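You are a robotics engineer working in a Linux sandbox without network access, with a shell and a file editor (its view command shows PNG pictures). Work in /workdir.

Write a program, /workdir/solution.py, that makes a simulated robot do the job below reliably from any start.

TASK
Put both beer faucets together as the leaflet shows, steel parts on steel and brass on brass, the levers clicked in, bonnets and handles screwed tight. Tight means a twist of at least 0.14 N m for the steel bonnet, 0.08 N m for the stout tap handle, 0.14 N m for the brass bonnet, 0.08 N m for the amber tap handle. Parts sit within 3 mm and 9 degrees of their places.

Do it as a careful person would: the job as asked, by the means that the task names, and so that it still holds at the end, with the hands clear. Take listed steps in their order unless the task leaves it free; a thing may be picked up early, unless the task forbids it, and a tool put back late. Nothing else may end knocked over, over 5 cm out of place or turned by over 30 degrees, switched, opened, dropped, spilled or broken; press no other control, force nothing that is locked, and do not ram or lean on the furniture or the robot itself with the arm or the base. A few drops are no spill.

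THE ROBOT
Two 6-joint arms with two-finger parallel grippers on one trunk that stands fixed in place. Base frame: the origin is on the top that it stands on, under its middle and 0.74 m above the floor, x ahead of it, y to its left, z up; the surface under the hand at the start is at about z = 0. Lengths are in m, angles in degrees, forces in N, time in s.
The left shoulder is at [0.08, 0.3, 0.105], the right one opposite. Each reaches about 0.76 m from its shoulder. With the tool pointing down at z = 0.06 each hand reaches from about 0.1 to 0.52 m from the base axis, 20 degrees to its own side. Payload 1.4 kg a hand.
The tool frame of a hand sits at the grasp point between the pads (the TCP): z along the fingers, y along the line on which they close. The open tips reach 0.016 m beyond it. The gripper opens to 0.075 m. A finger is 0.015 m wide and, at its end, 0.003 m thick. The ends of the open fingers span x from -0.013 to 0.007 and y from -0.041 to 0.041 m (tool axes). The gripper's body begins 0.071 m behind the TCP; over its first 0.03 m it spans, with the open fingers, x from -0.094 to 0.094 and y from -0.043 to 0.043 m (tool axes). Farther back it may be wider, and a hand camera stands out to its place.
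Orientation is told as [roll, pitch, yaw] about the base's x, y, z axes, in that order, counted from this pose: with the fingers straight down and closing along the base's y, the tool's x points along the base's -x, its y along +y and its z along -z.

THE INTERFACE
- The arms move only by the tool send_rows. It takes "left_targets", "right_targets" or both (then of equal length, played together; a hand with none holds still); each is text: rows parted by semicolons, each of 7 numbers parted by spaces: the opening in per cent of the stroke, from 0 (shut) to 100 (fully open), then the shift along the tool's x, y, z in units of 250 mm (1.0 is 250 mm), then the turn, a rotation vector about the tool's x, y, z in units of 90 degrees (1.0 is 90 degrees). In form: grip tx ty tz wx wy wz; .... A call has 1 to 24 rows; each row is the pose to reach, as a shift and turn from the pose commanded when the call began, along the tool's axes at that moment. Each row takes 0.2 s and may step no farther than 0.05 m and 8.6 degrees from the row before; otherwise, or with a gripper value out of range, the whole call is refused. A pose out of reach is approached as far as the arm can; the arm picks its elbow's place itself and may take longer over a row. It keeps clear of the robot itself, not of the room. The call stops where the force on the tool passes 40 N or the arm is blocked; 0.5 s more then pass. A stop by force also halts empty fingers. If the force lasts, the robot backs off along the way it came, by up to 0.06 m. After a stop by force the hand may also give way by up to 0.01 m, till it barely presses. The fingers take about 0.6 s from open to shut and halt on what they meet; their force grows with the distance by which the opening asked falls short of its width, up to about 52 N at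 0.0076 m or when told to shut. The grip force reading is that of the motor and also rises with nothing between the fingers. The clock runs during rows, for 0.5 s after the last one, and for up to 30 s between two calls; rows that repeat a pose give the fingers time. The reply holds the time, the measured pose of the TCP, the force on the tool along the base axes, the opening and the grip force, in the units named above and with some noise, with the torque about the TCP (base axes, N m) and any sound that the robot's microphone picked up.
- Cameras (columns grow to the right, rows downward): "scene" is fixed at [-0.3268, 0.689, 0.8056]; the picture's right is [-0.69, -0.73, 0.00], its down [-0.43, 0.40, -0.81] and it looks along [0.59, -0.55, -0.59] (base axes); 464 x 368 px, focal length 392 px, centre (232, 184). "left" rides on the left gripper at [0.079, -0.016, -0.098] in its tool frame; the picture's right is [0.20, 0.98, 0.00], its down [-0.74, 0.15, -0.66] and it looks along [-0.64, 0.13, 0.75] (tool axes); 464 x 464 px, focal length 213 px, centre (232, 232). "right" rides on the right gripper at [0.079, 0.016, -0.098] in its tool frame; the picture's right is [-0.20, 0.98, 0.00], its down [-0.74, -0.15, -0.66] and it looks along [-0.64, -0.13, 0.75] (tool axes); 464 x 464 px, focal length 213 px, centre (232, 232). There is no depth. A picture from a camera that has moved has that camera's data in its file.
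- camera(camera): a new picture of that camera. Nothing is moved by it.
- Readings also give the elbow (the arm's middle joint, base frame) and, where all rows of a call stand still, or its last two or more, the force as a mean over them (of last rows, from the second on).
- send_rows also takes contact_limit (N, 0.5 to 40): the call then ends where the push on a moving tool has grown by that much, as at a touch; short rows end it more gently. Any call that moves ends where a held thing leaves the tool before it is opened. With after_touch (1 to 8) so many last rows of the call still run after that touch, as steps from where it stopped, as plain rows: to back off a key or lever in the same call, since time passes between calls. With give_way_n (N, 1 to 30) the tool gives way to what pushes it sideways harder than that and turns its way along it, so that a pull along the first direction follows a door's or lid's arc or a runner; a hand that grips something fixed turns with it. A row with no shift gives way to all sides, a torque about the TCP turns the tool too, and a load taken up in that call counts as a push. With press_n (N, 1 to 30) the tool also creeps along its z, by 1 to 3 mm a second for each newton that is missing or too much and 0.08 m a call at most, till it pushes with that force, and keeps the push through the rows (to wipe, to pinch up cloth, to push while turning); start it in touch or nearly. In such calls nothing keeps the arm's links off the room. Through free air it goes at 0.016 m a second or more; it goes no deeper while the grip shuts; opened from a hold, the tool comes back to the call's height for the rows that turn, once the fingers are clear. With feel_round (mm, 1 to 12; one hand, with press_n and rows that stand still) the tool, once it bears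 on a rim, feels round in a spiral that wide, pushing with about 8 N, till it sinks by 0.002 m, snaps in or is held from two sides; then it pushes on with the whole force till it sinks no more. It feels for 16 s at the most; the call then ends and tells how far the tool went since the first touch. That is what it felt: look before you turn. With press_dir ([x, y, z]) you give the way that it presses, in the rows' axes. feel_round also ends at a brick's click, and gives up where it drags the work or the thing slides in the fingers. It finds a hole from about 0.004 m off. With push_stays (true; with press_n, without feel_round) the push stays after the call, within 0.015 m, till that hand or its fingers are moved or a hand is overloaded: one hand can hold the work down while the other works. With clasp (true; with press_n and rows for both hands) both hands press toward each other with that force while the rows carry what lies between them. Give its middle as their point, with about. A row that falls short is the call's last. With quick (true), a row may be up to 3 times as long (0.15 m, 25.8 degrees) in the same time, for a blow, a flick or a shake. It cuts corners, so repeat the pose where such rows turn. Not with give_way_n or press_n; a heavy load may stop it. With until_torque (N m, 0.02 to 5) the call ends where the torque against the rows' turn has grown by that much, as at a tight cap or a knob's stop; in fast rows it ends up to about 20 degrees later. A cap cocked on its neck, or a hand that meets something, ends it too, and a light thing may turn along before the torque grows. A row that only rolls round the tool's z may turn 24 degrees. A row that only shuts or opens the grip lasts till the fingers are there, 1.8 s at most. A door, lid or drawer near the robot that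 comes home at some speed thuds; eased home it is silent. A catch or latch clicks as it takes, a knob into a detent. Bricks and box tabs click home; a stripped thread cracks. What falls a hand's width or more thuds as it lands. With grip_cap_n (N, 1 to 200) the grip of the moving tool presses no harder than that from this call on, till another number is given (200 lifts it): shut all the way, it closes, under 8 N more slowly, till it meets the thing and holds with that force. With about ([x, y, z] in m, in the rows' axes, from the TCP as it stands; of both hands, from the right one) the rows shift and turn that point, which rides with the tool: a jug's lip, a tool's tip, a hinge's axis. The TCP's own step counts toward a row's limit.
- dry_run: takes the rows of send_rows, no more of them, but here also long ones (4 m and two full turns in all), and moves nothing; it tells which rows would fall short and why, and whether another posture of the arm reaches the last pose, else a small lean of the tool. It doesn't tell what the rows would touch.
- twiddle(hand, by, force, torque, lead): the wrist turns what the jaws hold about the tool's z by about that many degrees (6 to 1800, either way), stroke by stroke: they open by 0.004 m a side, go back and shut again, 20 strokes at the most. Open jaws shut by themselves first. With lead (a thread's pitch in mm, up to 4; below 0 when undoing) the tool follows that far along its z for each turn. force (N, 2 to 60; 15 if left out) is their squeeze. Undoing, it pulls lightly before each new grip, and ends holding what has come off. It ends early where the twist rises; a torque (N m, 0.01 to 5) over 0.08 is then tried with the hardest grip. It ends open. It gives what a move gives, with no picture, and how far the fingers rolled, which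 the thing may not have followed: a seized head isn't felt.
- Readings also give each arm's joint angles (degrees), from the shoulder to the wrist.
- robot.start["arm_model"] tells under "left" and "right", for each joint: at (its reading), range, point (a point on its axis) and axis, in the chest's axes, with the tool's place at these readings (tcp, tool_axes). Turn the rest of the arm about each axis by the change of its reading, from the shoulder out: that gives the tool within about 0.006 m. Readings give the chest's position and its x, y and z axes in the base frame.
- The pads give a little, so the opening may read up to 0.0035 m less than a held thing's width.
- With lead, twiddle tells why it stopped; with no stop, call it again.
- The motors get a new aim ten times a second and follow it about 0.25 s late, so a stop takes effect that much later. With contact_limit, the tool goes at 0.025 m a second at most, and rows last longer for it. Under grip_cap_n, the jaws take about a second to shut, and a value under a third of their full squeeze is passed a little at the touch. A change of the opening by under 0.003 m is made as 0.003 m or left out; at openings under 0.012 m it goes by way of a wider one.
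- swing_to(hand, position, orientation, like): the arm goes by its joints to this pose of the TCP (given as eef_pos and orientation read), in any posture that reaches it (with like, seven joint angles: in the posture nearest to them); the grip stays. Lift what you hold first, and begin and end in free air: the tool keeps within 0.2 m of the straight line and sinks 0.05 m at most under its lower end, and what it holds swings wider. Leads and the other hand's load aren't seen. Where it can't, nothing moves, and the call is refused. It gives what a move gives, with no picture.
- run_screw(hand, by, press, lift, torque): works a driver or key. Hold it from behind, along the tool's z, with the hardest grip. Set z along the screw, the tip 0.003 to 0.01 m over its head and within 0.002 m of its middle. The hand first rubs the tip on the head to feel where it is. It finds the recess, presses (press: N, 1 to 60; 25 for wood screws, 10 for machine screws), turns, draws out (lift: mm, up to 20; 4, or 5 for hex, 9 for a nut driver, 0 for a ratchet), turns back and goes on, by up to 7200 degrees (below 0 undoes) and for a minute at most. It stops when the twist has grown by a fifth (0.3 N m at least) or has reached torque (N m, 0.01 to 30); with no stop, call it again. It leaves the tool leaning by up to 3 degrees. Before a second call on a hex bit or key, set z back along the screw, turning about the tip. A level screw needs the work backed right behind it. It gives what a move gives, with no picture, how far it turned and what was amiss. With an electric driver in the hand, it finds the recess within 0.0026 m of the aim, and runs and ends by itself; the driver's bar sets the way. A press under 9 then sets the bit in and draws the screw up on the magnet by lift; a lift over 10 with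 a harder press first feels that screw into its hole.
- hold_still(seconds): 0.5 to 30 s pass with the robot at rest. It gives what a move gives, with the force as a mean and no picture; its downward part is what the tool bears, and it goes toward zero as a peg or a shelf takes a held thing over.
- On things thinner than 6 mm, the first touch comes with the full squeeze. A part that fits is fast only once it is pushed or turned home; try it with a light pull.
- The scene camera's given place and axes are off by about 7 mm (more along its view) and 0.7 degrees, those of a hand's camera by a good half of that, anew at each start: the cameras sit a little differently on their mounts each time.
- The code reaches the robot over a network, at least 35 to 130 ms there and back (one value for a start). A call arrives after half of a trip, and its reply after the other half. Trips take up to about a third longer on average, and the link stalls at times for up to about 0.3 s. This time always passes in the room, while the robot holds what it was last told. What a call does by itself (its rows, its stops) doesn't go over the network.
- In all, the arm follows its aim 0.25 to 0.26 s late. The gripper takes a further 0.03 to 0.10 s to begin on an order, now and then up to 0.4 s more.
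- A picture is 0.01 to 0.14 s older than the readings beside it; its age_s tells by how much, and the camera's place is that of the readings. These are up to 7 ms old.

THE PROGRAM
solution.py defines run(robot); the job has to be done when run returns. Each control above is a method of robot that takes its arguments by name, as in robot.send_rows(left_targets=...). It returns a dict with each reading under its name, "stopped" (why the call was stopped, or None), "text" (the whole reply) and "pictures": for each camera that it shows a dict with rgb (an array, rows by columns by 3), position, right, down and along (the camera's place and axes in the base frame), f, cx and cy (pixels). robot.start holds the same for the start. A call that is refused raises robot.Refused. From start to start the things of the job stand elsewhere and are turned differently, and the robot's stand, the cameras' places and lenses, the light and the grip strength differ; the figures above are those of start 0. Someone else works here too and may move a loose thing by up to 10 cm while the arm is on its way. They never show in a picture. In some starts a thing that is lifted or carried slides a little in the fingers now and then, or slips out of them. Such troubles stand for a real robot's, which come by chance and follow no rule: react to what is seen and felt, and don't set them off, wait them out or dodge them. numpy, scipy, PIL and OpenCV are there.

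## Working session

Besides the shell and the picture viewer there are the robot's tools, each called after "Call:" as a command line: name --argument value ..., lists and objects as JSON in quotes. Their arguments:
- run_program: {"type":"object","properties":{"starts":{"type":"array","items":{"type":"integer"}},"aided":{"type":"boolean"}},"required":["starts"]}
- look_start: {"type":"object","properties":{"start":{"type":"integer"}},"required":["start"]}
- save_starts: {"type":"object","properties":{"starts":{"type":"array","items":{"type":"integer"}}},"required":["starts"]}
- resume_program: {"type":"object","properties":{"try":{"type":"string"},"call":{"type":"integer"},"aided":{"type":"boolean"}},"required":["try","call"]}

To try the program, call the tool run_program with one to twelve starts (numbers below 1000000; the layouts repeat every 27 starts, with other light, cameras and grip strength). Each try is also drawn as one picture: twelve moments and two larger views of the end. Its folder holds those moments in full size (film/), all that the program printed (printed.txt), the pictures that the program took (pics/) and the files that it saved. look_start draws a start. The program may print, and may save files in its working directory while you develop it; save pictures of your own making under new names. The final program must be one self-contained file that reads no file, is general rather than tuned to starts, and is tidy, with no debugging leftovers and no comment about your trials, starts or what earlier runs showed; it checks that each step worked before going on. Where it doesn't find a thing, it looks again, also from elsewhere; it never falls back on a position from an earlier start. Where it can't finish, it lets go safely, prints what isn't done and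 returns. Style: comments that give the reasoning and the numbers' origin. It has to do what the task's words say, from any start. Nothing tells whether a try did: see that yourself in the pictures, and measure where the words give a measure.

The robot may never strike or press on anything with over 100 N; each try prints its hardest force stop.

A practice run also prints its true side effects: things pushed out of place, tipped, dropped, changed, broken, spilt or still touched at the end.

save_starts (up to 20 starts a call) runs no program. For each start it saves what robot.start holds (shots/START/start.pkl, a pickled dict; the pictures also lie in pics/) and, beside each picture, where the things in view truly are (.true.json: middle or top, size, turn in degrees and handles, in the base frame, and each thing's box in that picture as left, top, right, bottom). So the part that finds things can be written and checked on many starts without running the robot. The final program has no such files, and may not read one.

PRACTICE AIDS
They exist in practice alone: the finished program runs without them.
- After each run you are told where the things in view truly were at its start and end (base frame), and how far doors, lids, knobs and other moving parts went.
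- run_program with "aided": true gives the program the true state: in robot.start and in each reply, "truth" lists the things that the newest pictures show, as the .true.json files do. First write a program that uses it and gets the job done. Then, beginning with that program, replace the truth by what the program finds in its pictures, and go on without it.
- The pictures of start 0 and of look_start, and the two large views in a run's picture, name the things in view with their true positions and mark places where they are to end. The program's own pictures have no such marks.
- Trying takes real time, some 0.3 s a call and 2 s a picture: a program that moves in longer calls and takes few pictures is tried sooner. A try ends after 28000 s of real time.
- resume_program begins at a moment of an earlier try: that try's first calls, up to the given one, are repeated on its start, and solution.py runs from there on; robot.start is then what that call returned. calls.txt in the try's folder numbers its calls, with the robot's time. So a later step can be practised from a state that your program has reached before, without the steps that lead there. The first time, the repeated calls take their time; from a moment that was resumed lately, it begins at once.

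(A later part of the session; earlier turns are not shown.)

```bash
cd /workdir; cat src/a_kin.py src/b_edges.py src/c_models.py src/c_shapes.py
```

```text
import copy
import itertools
import re

import cv2
import numpy as np
from scipy.optimize import least_squares
from scipy.spatial.transform import Rotation

MM, DEG = 1e-3, np.pi / 180
UP = np.array([0.0, 0.0, 1.0])


# ======================================================================================
# Geometry
# ======================================================================================

def unit(v):
    return v / np.linalg.norm(v, axis=-1, keepdims=True)


def turn(axis, angle):
    """Rotation matrices about the x (0), y (1) or z (2) axis; angle may be an array."""
    cos, sin = np.cos(angle), np.sin(angle)
    i, j = (axis + 1) % 3, (axis + 2) % 3
    m = np.zeros(np.shape(angle) + (3, 3))
    m[..., axis, axis] = 1
    m[..., i, i] = m[..., j, j] = cos
    m[..., j, i], m[..., i, j] = sin, -sin
    return m


def from_rotvec(v):
    return Rotation.from_rotvec(v).as_matrix()


def to_rotvec(m):
    return Rotation.from_matrix(m).as_rotvec()


def heading(angle):
    """Level unit vectors at these angles from the base's x."""
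    return np.stack([np.cos(angle), np.sin(angle), np.zeros(np.shape(angle))], -1)


def azimuth(v):
    return np.arctan2(v[..., 1], v[..., 0])


def wrap(angle):
    return (angle + np.pi) % (2 * np.pi) - np.pi


def level_distance(a, b):
    return np.linalg.norm((np.asarray(a) - b)[..., :2], axis=-1)


FINGERS_DOWN = np.diag([-1.0, 1.0, -1.0])


def tool_axes(facing, lean, bank=0.0):
    """Tool axes with the fingers leaning from straight down toward the azimuth `facing`.

    The hand camera trails behind; the jaws close along a level line unless banked.
    """
    return turn(2, facing) @ turn(0, bank) @ turn(1, -np.asarray(lean)) @ FINGERS_DOWN


# ======================================================================================
# Arm kinematics. Lengths and ranges are those of robot.start["arm_model"]; `side` is +1
# for the left arm and -1 for its mirror image, the right one.
# ======================================================================================

UPPER_ARM, FOREARM, ELBOW_BEND, WRIST = 0.264, 0.2522, 13.76 * DEG, 0.074
TCP_FROM_WRIST = np.array([0.044, 0.0, 0.1662])
JOINT_MIN = np.array([-148, -88, 2, -88, 2, -118]) * DEG
JOINT_MAX = np.array([173, 118, 175, 88, 178, 118]) * DEG


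def arm_foot(side):
    return np.array([0.06, 0.3 * side, 0.105])


def chain(side, q):
    """Joint places (shoulder, elbow, wrist pitch, wrist yaw), TCP and tool axes for q."""
    yaw = turn(2, -side * q[..., 0])
    shoulder = arm_foot(side) + 0.02 * yaw[..., 0]
    elbow = shoulder + UPPER_ARM * (yaw @ turn(1, q[..., 1]))[..., 2]
    pitch = elbow + FOREARM * (yaw @ turn(1, q[..., 1] + q[..., 2] - ELBOW_BEND))[..., 2]
    link = yaw @ turn(1, q[..., 1] + q[..., 2] + q[..., 3])
    wrist = pitch + WRIST * link[..., 2]
    axes = link @ turn(0, -side * (q[..., 4] - np.pi / 2)) @ turn(2, -side * q[..., 5])
    return (shoulder, elbow, pitch, wrist), wrist + axes @ TCP_FROM_WRIST, axes


def forward(side, q):
    return chain(side, np.asarray(q))[1:]


def inverse(side, tcp, axes):
    """Joint angles for tool poses (elbow up); NaN where the arm is too short."""
    wrist = tcp - axes @ TCP_FROM_WRIST - arm_foot(side)
    yaw = azimuth(wrist)
    local = turn(2, -yaw) @ axes
    sway = np.arcsin(np.clip(-local[..., 1, 2], -1, 1))
    pitch = np.arctan2(local[..., 0, 2], local[..., 2, 2]) % (2 * np.pi)
    rest = turn(0, -sway) @ turn(1, -pitch) @ local
    roll = np.arctan2(rest[..., 1, 0], rest[..., 0, 0])
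    out = np.hypot(wrist[..., 0], wrist[..., 1]) - 0.02 - WRIST * np.sin(pitch)
    up = wrist[..., 2] - WRIST * np.cos(pitch)
    cos = (out**2 + up**2 - UPPER_ARM**2 - FOREARM**2) / (2 * UPPER_ARM * FOREARM)
    bend = np.arccos(np.where(abs(cos) <= 1, cos, np.nan))
    shoulder = np.arctan2(out, up) - np.arctan2(FOREARM * np.sin(bend),
                                                UPPER_ARM + FOREARM * np.cos(bend))
    elbow = bend + ELBOW_BEND
    return np.stack([-side * yaw, shoulder, elbow, pitch - shoulder - elbow,
                     np.pi / 2 - side * sway, -side * roll], -1)


def joint_room(q):
    """How far the nearest joint is from its end; negative where q can't be reached."""
    return np.nan_to_num(np.minimum(q - JOINT_MIN, JOINT_MAX - q).min(-1), nan=-1.0)


# The links give under their own weight beyond the motors' encoders. Link masses (kg) are
# rough; the give per N m of each joint is scaled to them by camera measurement.
LINK_MASS = (1.4, 1.0, 0.45, 0.9)
JOINT_GIVE = np.array([0.0, 0.045, 0.11, 0.48, 1.0, 0.0]) * DEG


def sag(side, q):
    """Angles by which gravity turns the links beyond their motors."""
    joints, _, axes = chain(side, q)
    yaw = turn(2, -side * q[..., 0])
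    sway_axis = -side * (yaw @ turn(1, q[..., 1] + q[..., 2] + q[..., 3]))[..., 0]
    masses = [(a + b) / 2 for a, b in zip(joints, joints[1:])] + [joints[3] + 0.06 * axes[..., 2]]
    torque = np.zeros(q.shape)
    for j, axis in enumerate([yaw[..., 1]] * 3 + [sway_axis]):
        moment = sum(kg * (at - joints[j]) for kg, at in zip(LINK_MASS[j:], masses[j:]))
        torque[..., j + 1] = 9.81 * (moment[..., 0] * axis[..., 1] - moment[..., 1] * axis[..., 0])
    return JOINT_GIVE * torque


def camera_mount(side, error=np.zeros(6)):
    """A hand camera's place and axes (right, down, along) in the tool frame.

    `error` is its shift and turn from the nominal mount that the interface states.
    """
    along = unit(np.array([-0.643, 0.1332 * side, 0.7541]))
    right = unit(np.array([along[1], -along[0], 0.0]))
    axes = np.stack([right, np.cross(along, right), along], 1)
    return np.array([0.0786, -0.0163 * side, -0.098]) + error[:3], from_rotvec(error[3:]) @ axes


# ======================================================================================
# Pictures and edge fitting
# ======================================================================================

class View:
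    """A picture, with the place and axes (right, down, along) of its camera."""

    def __init__(self, picture):
        self.rgb = np.asarray(picture["rgb"], np.float32)
        self.f = picture["f"]
        # cx and cy count from the picture's corner, array indices from a pixel's middle.
        self.centre = np.array([picture["cx"], picture["cy"]]) - 0.5
        self.place = np.array(picture["position"], float)
        told = np.stack([picture["right"], picture["down"], picture["along"]], 1)
        self.axes = Rotation.from_matrix(told).as_matrix()
        self.blocked = np.zeros(self.rgb.shape[:2], np.uint8)

    def showing(self, image):
        """The same view with another picture in it."""
        other = copy.copy(self)
        other.rgb = image
        return other

    def pixels(self, points, pose=None):
        place, axes = pose or (self.place, self.axes)
        local = (points - place) @ axes
        return self.centre + self.f * local[..., :2] / np.maximum(local[..., 2:], 1e-4)

    def rays(self, pixels):
        flat = (np.asarray(pixels, float) - self.centre) / self.f
        return unit(np.concatenate([flat, np.ones(flat.shape[:-1] + (1,))], -1) @ self.axes.T)

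    def on_level(self, pixels, z):
        rays = self.rays(pixels)
        return self.place + rays * (z - self.place[2]) / np.minimum(rays[..., 2:], -1e-3)

    def silhouette(self, bodies):
        """A mask of the pixels covered by convex bodies, each given by its corners."""
        mask = np.zeros(self.rgb.shape[:2], np.uint8)
        for points in bodies:
            depth = (points - self.place) @ self.axes[:, 2] - 0.01
            front, back = depth > 0, depth <= 0
            if front.any():
                share = (depth[front, None] / (depth[front, None] - depth[back]))[..., None]
                cut = points[front, None] + share * (points[back] - points[front, None])
                pixels = self.pixels(np.r_[points[front], cut.reshape(-1, 3)])
                cv2.fillConvexPoly(mask, cv2.convexHull((4 * pixels).astype(np.int32)), 1, shift=2)
        return mask

    def shows(self, pixels, border=3):
        """Whether these pixels lie in the picture and off the camera's own gripper."""
        size = np.array(self.rgb.shape[1::-1])
        inside = ((pixels >= border) & (pixels <= size - 1 - border)).all(-1)
        index = np.clip(np.nan_to_num(pixels), 0, size - 1).round().astype(int)
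        return inside & (self.blocked[index[..., 1], index[..., 0]] == 0)


def blurred(image, width):
    return cv2.GaussianBlur(image, (0, 0), width)


def disc(radius):
    return cv2.getStructuringElement(cv2.MORPH_ELLIPSE, (2 * radius + 1,) * 2)


def sample(image, pixels):
    """Interpolated values of an image at an array of pixels."""
    flat = np.clip(pixels.reshape(-1, 2), -9, 9999).astype(np.float32)
    width = 4096  # cv2.remap takes only maps with sides under 32767
    grid = np.resize(flat, (len(flat) // width + 1, np.clip(len(flat), 1, width), 2))
    values = cv2.remap(image, grid, None, cv2.INTER_LINEAR, borderMode=cv2.BORDER_REPLICATE)
    return values.reshape((-1,) + image.shape[2:])[:len(flat)].reshape(
        pixels.shape[:-1] + image.shape[2:])


GLARE = 0.34  # px by which blur shifts an edge to its darker side, as the pictures' gamma has it


def find_edges(image, pixels, normals, reach, polarity):
    """Offset (px) and height of the best colour step along each normal within `reach`.

    Polarity +1 asks for a step to brighter along the normal, -1 to darker, 0 for either.
    """
    steps = np.arange(-reach - 1.25, reach + 1.3, 0.5)
    tangents = normals[:, ::-1] * [1, -1]
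    line = pixels[:, None] + steps[:, None] * normals[:, None]
    profile = sum(sample(image, line + k * tangents[:, None]) for k in (-1, 0, 1)) / 3
    rise = np.atleast_3d(profile[:, 3:] - profile[:, :-3])
    offsets = (steps[3:] + steps[:-3]) / 2
    height = np.linalg.norm(rise, axis=-1)
    height *= polarity[:, None] * rise.sum(-1) >= 0
    peak = (height[:, 1:-1] >= height[:, :-2]) & (height[:, 1:-1] >= height[:, 2:])
    # A step of 60 levels is a sure edge: beyond that only nearness counts.
    merit = peak * np.tanh(height[:, 1:-1] / 60) * np.exp(-(offsets[1:-1] / reach)**2)
    best = merit.argmax(1)
    rows = np.arange(len(pixels))
    low, top, high = (height[rows, best + k] for k in range(3))
    between = np.clip(0.5 * (low - high) / np.minimum(low - 2 * top + high, -1e-6), -0.5, 0.5)
    offset = offsets[best + 1] + 0.5 * between
    if image.ndim == 3:
        offset += GLARE * rise[rows, best + 1].sum(-1) / np.maximum(np.sqrt(3) * top, 1e-6)
    return offset, top * peak[rows, best]


class Edges:
    """Points on a model's edges, with the edges' directions and the way out of the body."""

    def __init__(self, points, tangents, outward, polarity=0):
        self.points = np.asarray(points, float)
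        self.tangents = np.broadcast_to(tangents, self.points.shape)
        self.outward = np.broadcast_to(outward, self.points.shape)
        self.polarity = np.broadcast_to(polarity, len(self.points))

    def __getitem__(self, keep):
        return Edges(self.points[keep], self.tangents[keep], self.outward[keep],
                     self.polarity[keep])

    @staticmethod
    def join(parts):
        return Edges(*(np.concatenate([getattr(part, name) for part in parts])
                       for name in ("points", "tangents", "outward", "polarity")))

    @staticmethod
    def line(a, b, outward, polarity=0, spacing=4 * MM):
        a, b = np.asarray(a, float), np.asarray(b, float)
        count = max(1, round(np.linalg.norm(b - a) / spacing))
        share = (np.arange(count)[:, None] + 0.5) / count
        return Edges(a + share * (b - a), unit(b - a), outward, polarity)

    def moved(self, place, axes):
        return Edges(self.points @ axes.T + place, self.tangents @ axes.T,
                     self.outward @ axes.T, self.polarity)

    def in_picture(self, view, pose=None):
        """Pixels of the points, and the edges' outward normals in the picture."""
        pixels = view.pixels(self.points, pose)
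        along = unit(view.pixels(self.points + 1e-4 * self.tangents, pose) - pixels + 1e-12)
        normals = along[:, ::-1] * [1, -1]
        out = view.pixels(self.points + 1e-4 * self.outward, pose) - pixels
        return pixels, normals * np.where((normals * out).sum(1) < 0, -1, 1)[:, None]


class Fit:
    """Result of fit_edges: parameters, what the pictures tell of them, and how well it fits."""

    def __init__(self, x, information, share, count):
        self.x, self.information, self.share, self.count = x, information, share, count


EDGE_NOISE = 0.6  # px; twice the scatter of single points, as neighbours err alike
EDGE_FLOOR = 14.0  # colour levels; steps below that drown in the cameras' grain


def fit_edges(model, spread, reaches, start=None):
    """Fits parameters so that a model's edges lie on those in one or more pictures.

    model(x) gives a list of (view, camera pose or None, Edges, function of x that gives the
    pixels of those same edge points). Parameters have zero mean and the given spread.
    """
    spread = np.asarray(spread, float)
    x = np.zeros(len(spread)) if start is None else np.array(start, float)
    information, share, count = np.zeros((len(x), len(x))), 0.0, 0
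    for reach in reaches:
        slopes, gaps, heights = [], [], []
        for view, pose, edges, pixels_at in model(x):
            pixels, normals = edges.in_picture(view, pose)
            seen = view.shows(pixels)
            if seen.sum() < 3:
                continue
            pixels, normals = pixels[seen], normals[seen]
            gap, height = find_edges(view.rgb, pixels, normals, reach, edges.polarity[seen])
            height *= view.shows(pixels + gap[:, None] * normals)
            slopes.append(np.stack([((pixels_at(x + 1e-6 * e)[seen] - pixels) * normals).sum(1)
                                    for e in np.eye(len(x))], 1) / 1e-6)
            gaps.append(gap)
            heights.append(height)
        if not gaps:
            break
        slope, gap, height = np.concatenate(slopes), np.concatenate(gaps), np.concatenate(heights)
        trust = np.clip(height / EDGE_FLOOR - 0.5, 0, 1) / EDGE_NOISE**2
        step = np.zeros(len(x))
        for scale in np.geomspace(reach, max(0.7, reach / 5), 5):
            weight = trust / (1 + ((gap - slope @ step) / scale)**2)**2
            information = slope.T @ (slope * weight[:, None])
            step = np.linalg.solve(information + np.diag(spread**-2),
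                                   slope.T @ (weight * gap) - x * spread**-2)
        x = x + step
        good = (abs(gap - slope @ step) < 0.8) & (height > EDGE_FLOOR)
        share, count = good.mean(), good.sum()
    return Fit(x, information, share, count)


def corners(low, high):
    return np.array([[x, y, z] for x in (low[0], high[0]) for y in (low[1], high[1])
                     for z in (low[2], high[2])])


def ray_hits_box(eye, points, low, high):
< truncated lines 353-369 >
...,
              ((3.5, 0.15, 15.05), (-6.5, 0.06, 14.44), (0, -1, 1), 3)]
FINGER_PIECES = [
    np.array([(x, y, z) for x, z, thick in [(6, 15, 3), (-7, 15, 3), (6, -11, 7.5), (-29, -11, 7.5)]
              for y in (-0.3, thick)]) * MM,
    np.array([(x, y, z) for x, z, thick in [(6, -11, 7.5), (-29, -11, 7.5), (7, -54, 26),
                                            (8, -70, 26), (-60, -33, 10), (-94, -50, 14),
                                            (-94, -70, 26)] for y in (0.5, thick)]) * MM]
GRIPPER_BODY = corners((-0.094, -0.052, -0.16), (0.004, 0.052, -0.066))


def on_finger(points, finger, opening):
    return np.asarray(points) * [1, finger, 1] + [0, finger * opening / 2, 0]


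def finger_edges(opening):
    """The outlines of open fingers, dark against whatever lies behind them."""
    parts = []
    for finger in (-1, 1):
        for a, b, outward, count in FINGER_BACK + FINGER_PAD:
            a, b = on_finger(np.array([a, b]) * MM, finger, opening)
            parts.append(Edges.line(a, b, np.array(outward) * [1, finger, 1], 1,
                                    np.linalg.norm(b - a) / count))
    return Edges.join(parts)


def gripper_mask(view, mount, opening, margin=3):
    mask = np.zeros(view.rgb.shape[:2], np.uint8)
    pieces = [on_finger(piece, finger, opening) for piece in FINGER_PIECES for finger in (-1, 1)]
    for piece in pieces + [GRIPPER_BODY]:
        outline = cv2.convexHull((16 * view.pixels(piece, mount)).astype(np.int32))
        cv2.fillConvexPoly(mask, outline, 1, shift=4)
    return cv2.dilate(mask, disc(margin))


# ======================================================================================
# The faucet stand, in its own frame: origin under the middle of its plate, x from the
# spouts to the back, y toward the steel faucet. Measured from calibrated pictures.
# ======================================================================================

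PLATE = np.array([(-97.2, -134.5, 0.0), (97.2, 134.5, 4.0)]) * MM
PLATE_NEAR_EDGE = 3.2 * MM  # its sides mirror the mat, so a near edge shows at this height
TRAY, TRAY_ROUND = np.array([(-87.8, -105.1, 4.2), (8.3, 105.1, 14.5)]) * MM, 2.3 * MM
TOWER, TOWER_ROUND = np.array([(12.9, -109.5, 4.2), (81.7, 109.5, 122.1)]) * MM, 4.9 * MM
BOLT = np.array([85.0, 122.0, 7.0]) * MM  # the top of one of the four in the plate's corners
LABEL_MIDDLE, LABEL_HALF = np.array([47.3, 60.0, 122.8]) * MM, np.array([10.0, 32.0]) * MM
NECK_RIM = np.array([-42.5, 60.0, 130.9]) * MM
FAUCET_BOXES = np.array([[(-84, -14, 78), (15, 14, 110)], [(-88, -9, 45), (-68, 9, 90)],
                         [(-4, -19, 74), (15, 19, 114)]]) * MM


def box_outline(eye, box, rounding, skip):
    """The outline of a dark box with rounded edges. `skip` names edges by their way out."""
    low, high = box[0] + rounding, box[1] - rounding
    parts = []
    for along in np.eye(3)[high - low > 0.03]:
        for signs in ((-1, -1), (-1, 1), (1, -1), (1, 1)):
            out = np.insert(signs, along.argmax(), 0)
            corner = np.where(out > 0, high, low)
            to_eye = (eye - corner) * (1 - along)
            across = unit(np.cross(along, to_eye))
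            normal = np.sign(across @ out) * across + rounding * to_eye / (to_eye @ to_eye)
            if (normal * out + along).min() > 0.05 and not skip(out):
                start = corner + rounding * normal
                parts.append(Edges.line(start + 6 * MM * along,
                                        start + (high - low - 6 * MM) * along, normal, 1, 7 * MM))
    return parts


def stand_edges(eye):
    """The edges of the stand that show clearly from a point in its frame."""
    # Where tray and tower meet, dark lies on dark and the edge is unsure.
    parts = box_outline(eye, TRAY, TRAY_ROUND, lambda out: out[0] > 0)
    parts += box_outline(eye, TOWER, TOWER_ROUND, lambda out: out[2] < 0)
    for across, along in (np.eye(3)[:2], np.eye(3)[1::-1]):
        for out in (-across, across):
            middle = out * PLATE[1]
            middle[2] = PLATE_NEAR_EDGE if (eye - middle) @ out > 0 else PLATE[1, 2]
            reach = along * (PLATE[1] - 8 * MM)
            parts.append(Edges.line(middle - reach, middle + reach, out, 0, 7 * MM))
            for side in (-1, 1) if eye[2] > 0.15 else ():
                middle = LABEL_MIDDLE * [1, side, 1] + out * (LABEL_HALF @ across[:2])
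                reach = along * (LABEL_HALF @ along[:2] - 2 * MM)
                parts.append(Edges.line(middle - reach, middle + reach, out, -1))
    edges = Edges.join(parts)
    hidden = ray_hits_box(eye, edges.points, TOWER[0] + 4 * MM, TOWER[1] - 4 * MM)
    neck = np.array([(-57, -15, 100), (-27, 15, 133)]) * MM
    for side in (-1, 1):
        for low, high in [*FAUCET_BOXES, neck] + np.array([0, side * NECK_RIM[1], 0]):
            hidden |= ray_hits_box(eye, edges.points, low, high)
    return edges[~hidden]


# ======================================================================================
# Obstacles
# ======================================================================================

class Solid:
    """A box (3 half sizes) or a cylinder about its z (radius, half length), maybe padded."""

    def __init__(self, middle, half, axes=np.eye(3), pad=0.0):
        self.middle, self.half = np.asarray(middle, float), np.asarray(half, float)
        self.axes, self.pad = axes, pad

    @staticmethod
    def box(low, high):
        return Solid((np.asarray(low) + high) / 2, (np.asarray(high) - low) / 2)

    @staticmethod
    def rod(a, b, radius):
        a, b = np.asarray(a, float), np.asarray(b, float)
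        return Solid((a + b) / 2, (radius, np.linalg.norm(b - a) / 2), axes_about(b - a))

    def moved(self, place, axes):
        return Solid(axes @ self.middle + place, self.half, axes @ self.axes, self.pad)

    def hull(self, margin=0.0):
        half = self.half + self.pad + margin
        if len(half) == 3:
            return corners(-half, half) @ self.axes.T + self.middle
        rim = half[0] * heading(np.arange(0, 360, 30) * DEG)
        return np.r_[rim - half[1] * UP, rim + half[1] * UP] @ self.axes.T + self.middle

    def distance(self, points):
        local = abs((points - self.middle) @ self.axes)
        if len(self.half) == 2:
            local = np.stack([np.hypot(local[..., 0], local[..., 1]), local[..., 2]], -1)
        beyond = local - self.half
        return (np.sqrt((np.maximum(beyond, 0)**2).sum(-1)) + np.minimum(beyond.max(-1), 0)
                - self.pad)


def axes_about(direction):
    """Some right-handed axes whose z is the given direction."""
    z = unit(np.asarray(direction, float))
    x = unit(np.cross(UP if abs(z[2]) < 0.9 else [0.0, 1.0, 0.0], z))
    return np.stack([x, np.cross(z, x), z], 1)


def stand_solids():
    """The plate and the tray first, then all that stands on them."""
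    solids = [Solid.box(*PLATE), Solid.box(*TRAY), Solid.box(*TOWER)]
    for side in (-1, 1):
        solids += [Solid.box(*box) for box in FAUCET_BOXES + [0, side * NECK_RIM[1], 0]]
        rim = NECK_RIM * [1, side, 1]
        solids.append(Solid.rod(rim - 0.03 * UP, rim, 12 * MM))
        solids += [Solid.rod(top * [1, 1, 0], top, 6 * MM) for top in BOLT * [[1, side, 1], [-1, side, 1]]]
    return solids


ARM_PLATE, ARM_PLATE_HALF = arm_foot(1) * [1, 1, 0], np.array([34.5, 99, 3]) * MM


def robot_solids():
    """What doesn't move of the robot."""
    # The mast between the arms: its foot, its leaning pole and the room under its head.
    solids = [Solid.rod((0, 0, 0), (0, 0, 0.05), 0.051), Solid.rod((0, 0, 0), (0, 0, 0.09), 0.043),
              Solid.rod((0, 0, 0.07), (-0.2, 0, 0.55), 0.033),
              Solid.rod((0, 0, 0.07), (-0.1, 0, 0.65), 0.033)]
    for side in (-1, 1):
        # An arm's plate, its base motor and the room that its shoulder sweeps.
        foot = ARM_PLATE * [1, side, 1]
        solids += [Solid(foot, ARM_PLATE_HALF), Solid.rod(foot, foot + 0.07 * UP, 0.039),
                   Solid.rod(foot + 0.06 * UP, foot + 0.14 * UP, 0.06)]
    return solids


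def hand_balls(side, opening):
    """Balls (x, y, z, radius in the tool frame) that cover the gripper and its camera."""
    finger = [(x, 1.5, 13.3, 1.7) for x in (4.3, 0.8, -2.7, -6)]
    finger += [(x, 2, 8, 2.2) for x in (3.8, -4, -10.5)] + [(x, 2.5, 1, 3) for x in (3, -6, -16)]
    finger += [(x, 3.5, -9, 4) for x in (2, -11, -24)] + [(x, 6, -22, 6.5) for x in (0, -18, -38)]
    finger += [(x, 9, -37, 10) for x in (-3, -28, -55)]
    finger += [(x, 13, -57, 14) for x in (-6, -32, -58, -82)]
    finger = np.array(finger) * MM
    balls = [np.c_[on_finger(finger[:, :3], sign, opening), finger[:, 3]] for sign in (-1, 1)]
    body = [(x, y, -84, 20) for x in (-10, -44, -78) for y in (-34, 0, 34)]
    body += [(-44, 0, z, 36) for z in (-115, -145)]
    body += [(87, -18 * side, -107, 24), (55, -12 * side, -128, 15), (20, -6 * side, -146, 15)]
    return np.concatenate(balls + [np.array(body) * MM])


def link_balls(side, q):
    """Places and radii of balls that cover the upper arm, the forearm and the wrist."""
    (shoulder, elbow, pitch, wrist), _, _ = chain(side, q)
    yaw = turn(2, -side * q[..., 0])
    forearm = (yaw @ turn(1, q[..., 1] + q[..., 2]))[..., 2]
    motor_side = -(yaw @ turn(1, q[..., 1] + q[..., 2] + q[..., 3]))[..., 0]
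    places = [shoulder + share * (elbow - shoulder) for share in (0.3, 0.5, 0.7, 1.0)]
    places += [pitch - back * forearm for back in (0.21, 0.15, 0.1, 0.05, 0.0)]
    places += [wrist, wrist + 0.057 * motor_side]
    return np.stack(places, -2), np.array([45, 45, 45, 60, 58, 42, 42, 42, 48, 50, 43]) * MM


# ======================================================================================
# The parts are all turned on a lathe. A shape is its profile: (height, radius) corners in
# mm from the end that goes down, measured from close pictures.
# ======================================================================================

class Shape:
    def __init__(self, profile, creases=()):
        self.profile = np.array(profile, float) * MM
        self.creases = np.array(creases, float).reshape(-1, 2) * MM  # circles on the top face
        self.length, self.radius = self.profile.max(0)

    def radius_at(self, height):
        return np.interp(height, *self.profile.T)

    def covers(self, points, margin=0.0):
        """Whether points in the shape's frame lie inside it."""
        return ((np.hypot(points[..., 0], points[..., 1]) < self.radius_at(points[..., 2]) + margin)
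                & (points[..., 2] > -margin) & (points[..., 2] < self.length + margin))

    def edges(self, eye, spacing):
        """The outline, and the creases in view, seen from a point in the shape's frame."""
        off_axis, toward = np.hypot(eye[0], eye[1]) + 1e-9, azimuth(eye)
        heights, radii = self.profile.T
        slopes = np.diff(radii) / np.diff(heights)
        # Each band between two corners faces the eye within this angle to either side.
        facing = np.arccos(np.clip((radii[1:] + slopes * (eye[2] - heights[1:])) / off_axis, -1, 1))
        facing = np.r_[np.pi * (eye[2] < 0), facing, np.pi * (eye[2] > self.length)]
        parts = []

        def arc(height, radius, low, high):
            count = round((high - low) * radius / spacing)
            angles = low + (high - low) * (np.arange(count) + 0.5) / max(count, 1)
            out = heading(toward + np.r_[angles, -angles])
            parts.append(Edges(radius * out + height * UP, np.cross(UP, out), out))

        for k, (height, radius) in enumerate(self.profile):
            if k in (0, len(slopes)) or slopes[k] < slopes[k - 1]:
                arc(height, radius, *sorted(facing[k:k + 2]))
            if k < len(slopes) and 0 < facing[k + 1] < np.pi:
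                for out in heading(toward + np.array([-1, 1]) * facing[k + 1]):
                    a, b = radii[k:k + 2, None] * out + heights[k:k + 2, None] * UP
                    if np.linalg.norm(b - a) > spacing / 2:
                        parts.append(Edges.line(a, b, out, 0, spacing))
        edges = Edges.join(parts)
        # Where the profile narrows again, the part hides some of its own outline.
        way = unit(eye - edges.points)[:, None] * np.arange(2, 30, 2)[:, None] * MM
        parts = [edges[~self.covers(edges.points[:, None] + way, -0.2 * MM).any(1)]]
        for height, radius in self.creases if eye[2] > self.length else ():
            arc(height, radius, 0, np.pi)
        return Edges.join(parts)

    def horizon(self, eye, up, spacing):
        """The outline that a mirroring part shows: its lower sides only mirror the mat."""
        if up[2] > 0.9:
            out = heading(np.linspace(0, 2 * np.pi, round(2 * np.pi * self.radius / spacing))[1:])
            return Edges((self.radius - 0.4 * MM) * out + (self.length - 0.4 * MM) * UP,
                         np.cross(UP, out), out)
        heights = np.linspace(0, self.length, round(self.length / spacing) + 2)
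        radii = self.radius_at(heights)
        around = heading(azimuth(up) + np.linspace(-np.pi, np.pi, 49))
        points = radii[:, None, None] * around + heights[:, None, None] * UP
        normals = unit(around - np.gradient(radii, heights)[:, None, None] * UP)
        to_eye = unit(eye - points)
        facing = (normals * to_eye).sum(-1)
        rise = 2 * facing * (normals @ up) - to_eye @ up  # of the mirrored ray
        rows, columns = np.nonzero((rise[:, 1:] * rise[:, :-1] < 0) & (facing[:, 1:] > 0.15))
        share = rise[rows, columns] / (rise[rows, columns] - rise[rows, columns + 1])
        step = points[rows, columns + 1] - points[rows, columns]
        meridian = np.cross(normals[rows, columns], unit(step))
        parts = [Edges(points[rows, columns] + share[:, None] * step, meridian,
                       unit(step) * np.sign(rise[rows, columns])[:, None])]
        for end, out in ((0, -UP), (-1, UP)):
            lit = (rise[end] > 0.3) & (facing[end] > 0.15) & (np.arange(49) % 3 == 0)
            parts.append(Edges(points[end, lit], np.cross(UP, around[lit]), out))
        return Edges.join(parts)


def ring(height, radius, chamfer, creases):
    return Shape([(0, radius - chamfer), (chamfer, radius), (height - chamfer, radius),
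                  (height, radius - chamfer)], creases)


def ball(middle, radius, first, last):
    return [(middle - radius * np.cos(angle), radius * np.sin(angle))
            for angle in np.linspace(first, last, 8) * DEG]


SEAT = ring(9.0, 8.3, 0.8, [(7.3, 4.4)])
CUP = ring(11.0, 8.3, 0.8, [(9.5, 5.1)])
COLLAR = ring(14.0, 8.5, 0.8, [(13.0, 5.1)])
BONNET = ring(17.0, 15.5, 1.2, [(17.0, 5.8)])
LEVER = Shape([(0, 2.85), (6.8, 3.4), *ball(13.8, 7.75, 38, 132), (20.1, 4.6), (47.5, 4.6),
               (48, 4.35), (60.2, 4.35), (60.8, 3.7)])
HANDLE = Shape([(0, 7.8), (15, 7.8), (15.5, 8.75), (55, 11.65), (75, 13.05), (88, 13.85),
                (94, 13.95), (98, 12.9), (101.5, 10.3), (104, 5.5)])
```

```bash
cd /workdir; cat src/d_arm.py
```

```text
# ======================================================================================
# One arm: its calibrated model, its moves and its camera
# ======================================================================================

STROKE = 0.075
ROW_SHIFT, ROW_TURN = 0.04, 8 * DEG  # a little under the interface's limits for one row

# What self-calibration estimates for each arm, and how large each error may be: the
# camera's mount (shift, turn), the joints' zeros, the foot (shift, tilt), the links' give.
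MOUNT, ZEROS, FOOT_SHIFT, FOOT_TILT, GIVE = (slice(0, 6), slice(6, 12), slice(12, 15),
                                             slice(15, 17), slice(17, 23))
ERROR_SPREAD = np.r_[[4 * MM] * 3, [0.4 * DEG] * 3, [2 * DEG] * 6, [2.5 * MM] * 3,
                     [1 * DEG] * 2, [0.1] * 6]
# Half the play in each gear: a link trails its motor by this much. What then remains
# unexplained in a single pose is JOINT_NOISE.
PLAY = np.array([0.125, 0.03, 0.02, 0.02, 0.045, 0.025]) * DEG
JOINT_NOISE = np.array([0.07, 0.025, 0.03, 0.035, 0.035, 0.025]) * DEG
# Friction holds a motor this far short of its aim.
FRICTION = np.array([0.25, 0.42, 0.42, 0.36, 0.38, 0.25]) * DEG
# A swing that dies away leaves each joint in the middle of its friction band.
DITHER = np.outer([1, -1, 0.9, -0.8, 0.7, -0.6, 0.4, 0], [0.7, 1, -1, 1, -1, 0.7]) * 0.55 * DEG
STIFFNESS = np.array([80.0, 80.0, 80.0, 10.0, 10.0, 10.0])  # N m per radian behind the aim
ROLL_FRICTION = 0.066  # N m that the roll joint needs to turn an empty hand
NO_LOAD = np.zeros((0, 4))


class Trouble(Exception):
    """A step went wrong; the caller may try again another way."""


def true_pose(side, motors, errors, trail=0.0):
    """Where the tool truly is at these motor angles."""
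    q = motors + errors[ZEROS] + sag(side, motors) * (1 + errors[GIVE]) + trail
    tcp, axes = forward(side, q)
    tilt, foot = from_rotvec(np.r_[errors[FOOT_TILT], 0]), arm_foot(side) * [1, 1, 0]
    return (tcp - foot) @ tilt.T + foot + errors[FOOT_SHIFT], tilt @ axes


def true_camera(side, motors, errors, trail=0.0):
    tcp, axes = true_pose(side, motors, errors, trail)
    place, turned = camera_mount(side, errors[MOUNT])
    return tcp + axes @ place, axes @ turned


class Arm:
    def __init__(self, robot, side):
        self.robot, self.side = robot, side
        self.name = "left" if side > 0 else "right"
        self.errors = np.zeros(len(ERROR_SPREAD))
        self.trail = np.zeros(6)
        self.motors = None
        self.read(robot.start)
        self.aim = self.motors.copy()
        self.opening = STROKE
        self.refused = np.zeros((0, 6))  # postures in which the robot would meet itself
        self.load = NO_LOAD  # balls that cover a held thing, in the tool frame
        self.heard = []

    def read(self, reply):
        told = Rotation.from_euler("xyz", reply[self.name + "_orientation"], degrees=True)
        motors = inverse(self.side, np.array(reply[self.name + "_eef_pos"], float),
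                         told.as_matrix() @ FINGERS_DOWN)
        if not np.isfinite(motors).all():
            motors = np.delete(reply[self.name + "_joint angles"], 2) * DEG
        if self.motors is not None:
            self.trail = np.clip(self.trail - (motors - self.motors), -PLAY, PLAY)
        self.motors, self.reply = motors, reply
        self.width = reply[self.name + "_grip_width"]
        self.force = np.array(reply[self.name + "_wrist_force"], float)

    def pose(self):
        return true_pose(self.side, self.motors, self.errors, self.trail)

    def motors_for(self, tcp, axes):
        """Motor angles that truly bring the tool to these poses; NaN where out of reach."""
        tilt = from_rotvec(np.r_[self.errors[FOOT_TILT], 0])
        foot = arm_foot(self.side) * [1, 1, 0]
        q = inverse(self.side, (tcp - foot - self.errors[FOOT_SHIFT]) @ tilt + foot, tilt.T @ axes)
        q = q - self.errors[ZEROS]
        return q - sag(self.side, q - sag(self.side, q)) * (1 + self.errors[GIVE])

    def rows(self, aims, opening):
        origin, origin_axes = forward(self.side, self.aim)
        tcps, axes = forward(self.side, aims)
        turns = to_rotvec(origin_axes.T @ axes)
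        for k in range(1, len(turns)):
            if np.linalg.norm(turns[k] - turns[k - 1]) > np.pi:  # go on past half a turn
                turns[k] -= 2 * np.pi * unit(turns[k])
        rows = np.c_[np.full(len(aims), 100 * np.clip(opening / STROKE, 0, 1)),
                     (tcps - origin) @ origin_axes / 0.25, turns / (np.pi / 2)]
        return {self.name + "_targets": "; ".join(" ".join(f"{value:.6f}" for value in row)
                                                  for row in rows)}

    def balks_at(self, path, opening=None):
        """The first posture on this path that the robot would refuse to take, or None."""
        knots = np.r_[[self.aim], path]
        lengths = np.r_[0, np.cumsum(abs(np.diff(knots, axis=0)).max(1) + 1e-6)]
        count = int(np.clip(lengths[-1] / (6 * DEG), 1, 24 - len(path)))
        stops = np.union1d(np.linspace(0, lengths[-1], count + 1), lengths)[1:]
        aims = np.stack([np.interp(stops, lengths, joint) for joint in knots.T], 1)
        try:
            rows = self.rows(aims, self.opening if opening is None else opening)
            row = re.search(r"fall short: row (\d+)", self.robot.dry_run(**rows)["text"])
        except self.robot.Refused:
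            return None  # too long to be tried at once; the move itself will tell
        return aims[int(row.group(1)) - 1] if row else None

    def play(self, aims, opening=None, **options):
        """Sends motor aims as rows, one each. Gives the reason for a stop, or None."""
        aims = np.atleast_2d(aims)
        if opening is not None:
            self.opening = opening
        for first in range(0, len(aims), 24):
            batch = aims[first:first + 24]
            try:
                reply = self.robot.send_rows(**self.rows(batch, self.opening), **options)
            except self.robot.Refused as refusal:
                raise Trouble(f"a move was refused ({refusal})") from refusal
            for aim in batch:
                # Follow each motor through its friction to know on which side the play lies.
                motors = np.clip(self.motors, aim - FRICTION, aim + FRICTION)
                self.trail = np.clip(self.trail - (motors - self.motors), -PLAY, PLAY)
                self.motors = motors
            self.read(reply)
            self.heard.append(str(reply.get("heard", "")))
            fell_short = next((key for key in reply if "out of reach" in key), None)
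            if reply["stopped"] or fell_short:
                self.aim = self.motors.copy()
                return reply["stopped"] or fell_short
            self.aim = batch[-1].copy()
        return None

    def follow(self, path, opening=None, pace=1.0, rest=1, **options):
        """Moves through these motor angles, in rows no longer than `pace` times the limit."""
        aims, last = [], self.aim
        for goal in np.atleast_2d(path):
            tcps, axes = forward(self.side, np.linspace(last, goal, 21))
            turns = np.linalg.norm(to_rotvec(axes[:-1].transpose(0, 2, 1) @ axes[1:]), axis=1)
            shifts = np.linalg.norm(np.diff(tcps, axis=0), axis=1)
            count = int(np.ceil(20 * max(shifts.max() / ROW_SHIFT, turns.max() / ROW_TURN) / pace))
            aims += list(np.linspace(last, goal, max(count, 1) + 1)[1:])
            last = goal
        return self.play(aims + [last] * rest, opening, **options)

    def pushing(self, motors, force):
        """Aims that make the fingertips push with this force (a vector) at these motor angles."""
        tcps, axes = forward(self.side, motors[..., None, :] + 1e-6 * np.eye(7, 6, -1))
        work = ((tcps + 0.015 * axes[..., 2]) * force[..., None, :]).sum(-1)
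        return motors + (work[..., 1:] - work[..., :1]) / 1e-6 / STIFFNESS

    def trace(self, tcps, axes, force=0 * UP):
        """Moves through close poses, each motor's aim leading by as much as friction holds it."""
        path = self.motors_for(tcps, axes)
        lead = FRICTION * np.clip(np.diff(np.r_[[self.motors], path], axis=0) / (0.04 * DEG), -1, 1)
        aims = self.pushing(path, force) + lead
        if joint_room(aims).min() < 0:
            raise Trouble("a pose is out of reach")
        stop = self.play(aims)
        if stop:
            raise Trouble(f"the {self.name} hand was stopped: {stop}")

    def glide(self, tcp, axes, step=4 * MM):
        """Moves along a straight line, by `step` (and 0.6 degrees for each mm of it) a row."""
        start, start_axes = true_pose(self.side, self.motors, self.errors)
        spin = to_rotvec(axes @ start_axes.T)
        count = int(max(np.linalg.norm(tcp - start), np.linalg.norm(spin) / DEG / 0.6 * MM) / step) + 1
        share = np.arange(1, count + 1)[:, None] / count
        self.trace(start + share * (tcp - start), from_rotvec(share * spin) @ start_axes)

    def shift(self, way):
        tcp, axes = self.pose()
        self.glide(tcp + way, axes)

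    def settle(self, tcp, axes, point, tolerance):
        """Shakes the joints loose till a point of the tool frame is where this pose puts it."""
        goal, bias = self.motors_for(tcp, axes), np.zeros(6)
        for attempt in range(6):
            now, now_axes = self.pose()
            if np.linalg.norm((now - tcp + (now_axes - axes) @ point) * [1, 1, 0.5]) < tolerance:
                break
            if attempt:
                bias -= 0.5 * (self.motors - goal)
            self.play(goal + bias + DITHER * (-1)**attempt)

    def lean_on(self, force):
        """Builds up a push on what the hand holds or touches."""
        self.play(np.linspace(self.aim, self.pushing(self.motors, force), 7)[1:])

    def relax(self):
        """Takes the push off whatever the hand touches, so that it won't jump when let go."""
        self.follow([self.motors], pace=0.5)

    def open(self, opening):
        self.play([self.aim] * 2, opening)

    def shut(self, force):
        self.play([self.aim] * 2, 0.0, grip_cap_n=force)

    def look(self):
        """A new picture of the hand camera, posed by the calibrated model."""
        return self.posed(self.robot.camera(camera=self.name)["pictures"][self.name])

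    def posed(self, picture):
        view = View(picture)
        view.side, view.motors, view.trail = self.side, self.motors.copy(), self.trail.copy()
        view.opening = self.width
        return self.repose(view)

    def repose(self, view):
        view.place, view.axes = true_camera(self.side, view.motors, self.errors, view.trail)
        view.blocked = gripper_mask(view, camera_mount(self.side, self.errors[MOUNT]), view.opening)
        return view


# ======================================================================================
# The room: what stands where, and paths that keep clear of it
# ======================================================================================

LITTER = 30 * MM  # nothing loose is higher than a lying handle (28 mm)


class Room:
    def __init__(self, arms):
        self.arms = arms
        self.solids = {"robot": robot_solids()}
        self.random = np.random.default_rng(0)

    def distance(self, points, ignore=(), beyond=0.05):
        """Distance of points from the nearest solid; exact only up to `beyond`."""
        flat = points.reshape(-1, 3)
        nearest = np.full(len(flat), beyond + 0.1)
        for name, solids in self.solids.items():
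            for solid in solids if name not in ignore else ():
                extent = (abs(solid.axes) @ solid.half[[0, -2, -1]]) + solid.pad + beyond
                near = np.flatnonzero(abs(flat[:, 0] - solid.middle[0]) < extent[0])
                near = near[(abs(flat[near, 1:] - solid.middle[1:]) < extent[1:]).all(1)]
                nearest[near] = np.minimum(nearest[near], solid.distance(flat[near]))
        return nearest.reshape(points.shape[:-1])

    def balls(self, arm, motors, opening=None, load=None):
        hand = hand_balls(arm.side, max(arm.opening, arm.width) if opening is None else opening)
        hand = np.concatenate([hand, arm.load if load is None else load])
        tcp, axes = true_pose(arm.side, motors, arm.errors)
        links, radii = link_balls(arm.side, motors)
        places = tcp[..., None, :] + hand[:, :3] @ axes.swapaxes(-1, -2)
        return np.concatenate([links, places], -2), np.r_[radii, hand[:, 3]]

    def clearance(self, arm, motors, opening=None, load=None, ignore=(), working=False):
        """The least gap between the arm, with what it holds, and all else, for each posture.

        On its way the arm keeps above whatever may lie about. While `working` its fingertips
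        may reach the table, and the other arm is taken to be out of the way.
        """
        motors = np.atleast_2d(motors)
        gaps = np.full(len(motors), -1.0)
        usable = joint_room(motors) > 0.7 * DEG
        if not usable.any():
            return gaps
        places, radii = self.balls(arm, motors[usable], opening, load)
        # The upper arm stands on its foot, so it counts only as an obstacle for the hand.
        upper, lower, hand = slice(0, 4), slice(4, None), slice(8, None)
        floor = np.where(radii < 5 * MM, -5 * MM, 0) if working else np.full(len(radii), LITTER)
        gap = np.minimum(self.distance(places[:, lower], ignore, 0.09),
                         places[:, lower, 2] - floor[lower])
        own = np.linalg.norm(places[:, hand, None] - places[:, None, upper], axis=-1)
        gap = np.minimum((gap - radii[lower]).min(1),
                         (own - radii[hand, None] - radii[upper]).min((1, 2)))
        for posture in arm.refused:
            gap = np.minimum(gap, 0.25 * (np.linalg.norm(motors[usable] - posture, axis=1) - 5 * DEG))
        other = self.arms[-arm.side]
        theirs, their_radii = self.balls(other, other.motors)
        if working:
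            theirs, their_radii = theirs[:1], their_radii[:1]
        squares = ((places**2).sum(-1)[..., None] + (theirs**2).sum(-1) - 2 * places @ theirs.T)
        apart = (np.sqrt(np.maximum(squares, 0)) - their_radii).min(-1) - radii
        # The robot keeps its arms apart by itself, and would cut a move short to do so.
        gaps[usable] = np.minimum(gap, apart.min(1) - 0.015)
        return gaps

    def route(self, arm, goal, margin=0.015):
        """Way points in motor angles from the arm's place to the goal (RRT-Connect)."""
        ends = np.clip([arm.aim, goal], JOINT_MIN + 1 * DEG, JOINT_MAX - 1 * DEG)
        # An end that lies close to something may be left no closer than it is.
        end_gaps = np.minimum(self.clearance(arm, ends), margin) - 1.5 * MM

        def free(a, b):
            steps = np.linspace(a, b, int(abs(b - a).max() / (1.5 * DEG)) + 2)
            away = abs(steps[:, None] - ends).max(-1)
            needed = np.minimum(end_gaps + 0.05 * np.maximum(away - 2 * DEG, 0), margin).min(1)
            return all((self.clearance(arm, steps[k::4]) >= needed[k::4]).all()
                       for k in (2, 0, 1, 3) if k < len(steps))

        if free(*ends):
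            return [goal]
        trees = [([end], [None]) for end in ends]
        low = np.maximum(np.minimum(ends.min(0), [-20 * DEG] * 6) - 25 * DEG, JOINT_MIN)
        high = np.minimum(ends.max(0) + 25 * DEG, JOINT_MAX)
        low[2:5] = np.maximum(ends.min(0)[2:5] - 45 * DEG, JOINT_MIN[2:5])
        for attempt in range(1500):
            target = self.random.uniform(low, high)
            reached = []
            for nodes, parents in trees if attempt % 2 else trees[::-1]:
                nearest = int(np.linalg.norm(np.array(nodes) - target, axis=1).argmin())
                if not reached:
                    way = target - nodes[nearest]
                    stride = self.random.uniform(5, 30) * DEG
                    target = nodes[nearest] + way * min(1, stride / abs(way).max())
                if not free(nodes[nearest], target):
                    break
                nodes.append(target)
                parents.append(nearest)
                reached.append(target)
            if len(reached) == 2:
                break
        else:
            raise Trouble("no free way for the arm")
        halves = []
        for nodes, parents in trees:
            at, half = len(nodes) - 1, []
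            while at is not None:
                half.append(nodes[at])
                at = parents[at]
            halves.append(half)
        path, short = halves[0][::-1] + halves[1][1:], []
        while len(path) > 1:
            skip = next(k for k in range(len(path) - 1, 0, -1) if k == 1 or free(path[0], path[k]))
            path = path[skip:]
            short.append(path[0])
        return short

    def travel(self, arm, goal, opening=None, pace=1.0):
        """Moves to the goal. The robot keeps more room to itself than the balls do, so ask it."""
        if opening is not None:
            arm.opening = opening
        arm.refused = arm.refused[:0]
        try:
            for _ in range(8):
                path = self.route(arm, goal)
                refused = arm.balks_at(path)
                if refused is None:
                    break
                if abs(refused - goal).max() < 4 * DEG:
                    raise Trouble("the arm would meet the robot there")
                arm.refused = np.r_[arm.refused, [refused]]
            else:
                raise Trouble("no way past the robot itself")
        finally:
            arm.refused = arm.refused[:0]
        stop = arm.follow(path, pace=pace)
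        if stop:
            raise Trouble(f"the {arm.name} arm was stopped on its way: {stop}")

    def viewpoints(self, arm, target, distances, slants, count=4000, margin=0.02, spot=(232, 125)):
        """Free postures from which the hand camera has the target near a pixel clear of the jaws.

        `slants` bound the ray's angle from straight down. Gives motor angles and camera places.
        """
        facing = self.random.uniform(-np.pi, np.pi, count)
        slant = self.random.uniform(*slants, count)
        rays = heading(facing) * np.sin(slant)[:, None] - UP * np.cos(slant)[:, None]
        eyes = target - rays * self.random.uniform(*distances, (count, 1))
        place, turned = camera_mount(arm.side, arm.errors[MOUNT])
        in_tool = axes_about(turned @ [(spot[0] - 232) / 213, (spot[1] - 232) / 213, 1])
        spin = self.random.uniform(-np.pi, np.pi, count)
        axes = turn(2, facing) @ turn(1, np.pi - slant) @ turn(2, spin) @ in_tool.T
        motors = arm.motors_for(eyes - axes @ place, axes)
        keep = np.flatnonzero((joint_room(motors) > 4 * DEG) & (abs(motors[:, 4] - np.pi / 2) < 1.15))
        keep = keep[:300]
        keep = keep[self.clearance(arm, motors[keep]) > margin]
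        return motors[keep], eyes[keep]

    def in_sight(self, arm, motors, eyes, target, ignore=()):
        """Whether neither a solid nor the arm itself stands between each eye and the target."""
        rays = eyes[:, None] + np.linspace(0.1, 0.93, 16)[:, None] * (target - eyes)[:, None]
        places, radii = link_balls(arm.side, motors)
        own = np.linalg.norm(rays[:, :, None] - places[:, None, :8], axis=-1) - radii[:8]
        return (self.distance(rays, ignore).min(1) > 2 * MM) & (own.min((1, 2)) > 0)

    def visit(self, arm, postures, merit):
        """Goes to the best of these postures that can be reached; tells whether there was one."""
        for k in np.argsort(-merit)[:4]:
            try:
                self.travel(arm, postures[k])
                return True
            except Trouble:
                continue
        return False

    def park(self, arm):
        """Takes the hand to its own side, above the boards and short of the cards."""
        goal = arm.motors_for(np.array([0.28, 0.36 * arm.side, 0.2]),
                              tool_axes(10 * DEG * arm.side, 30 * DEG))
        if abs(arm.motors - goal).max() > 3 * DEG:
            self.travel(arm, goal)
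```

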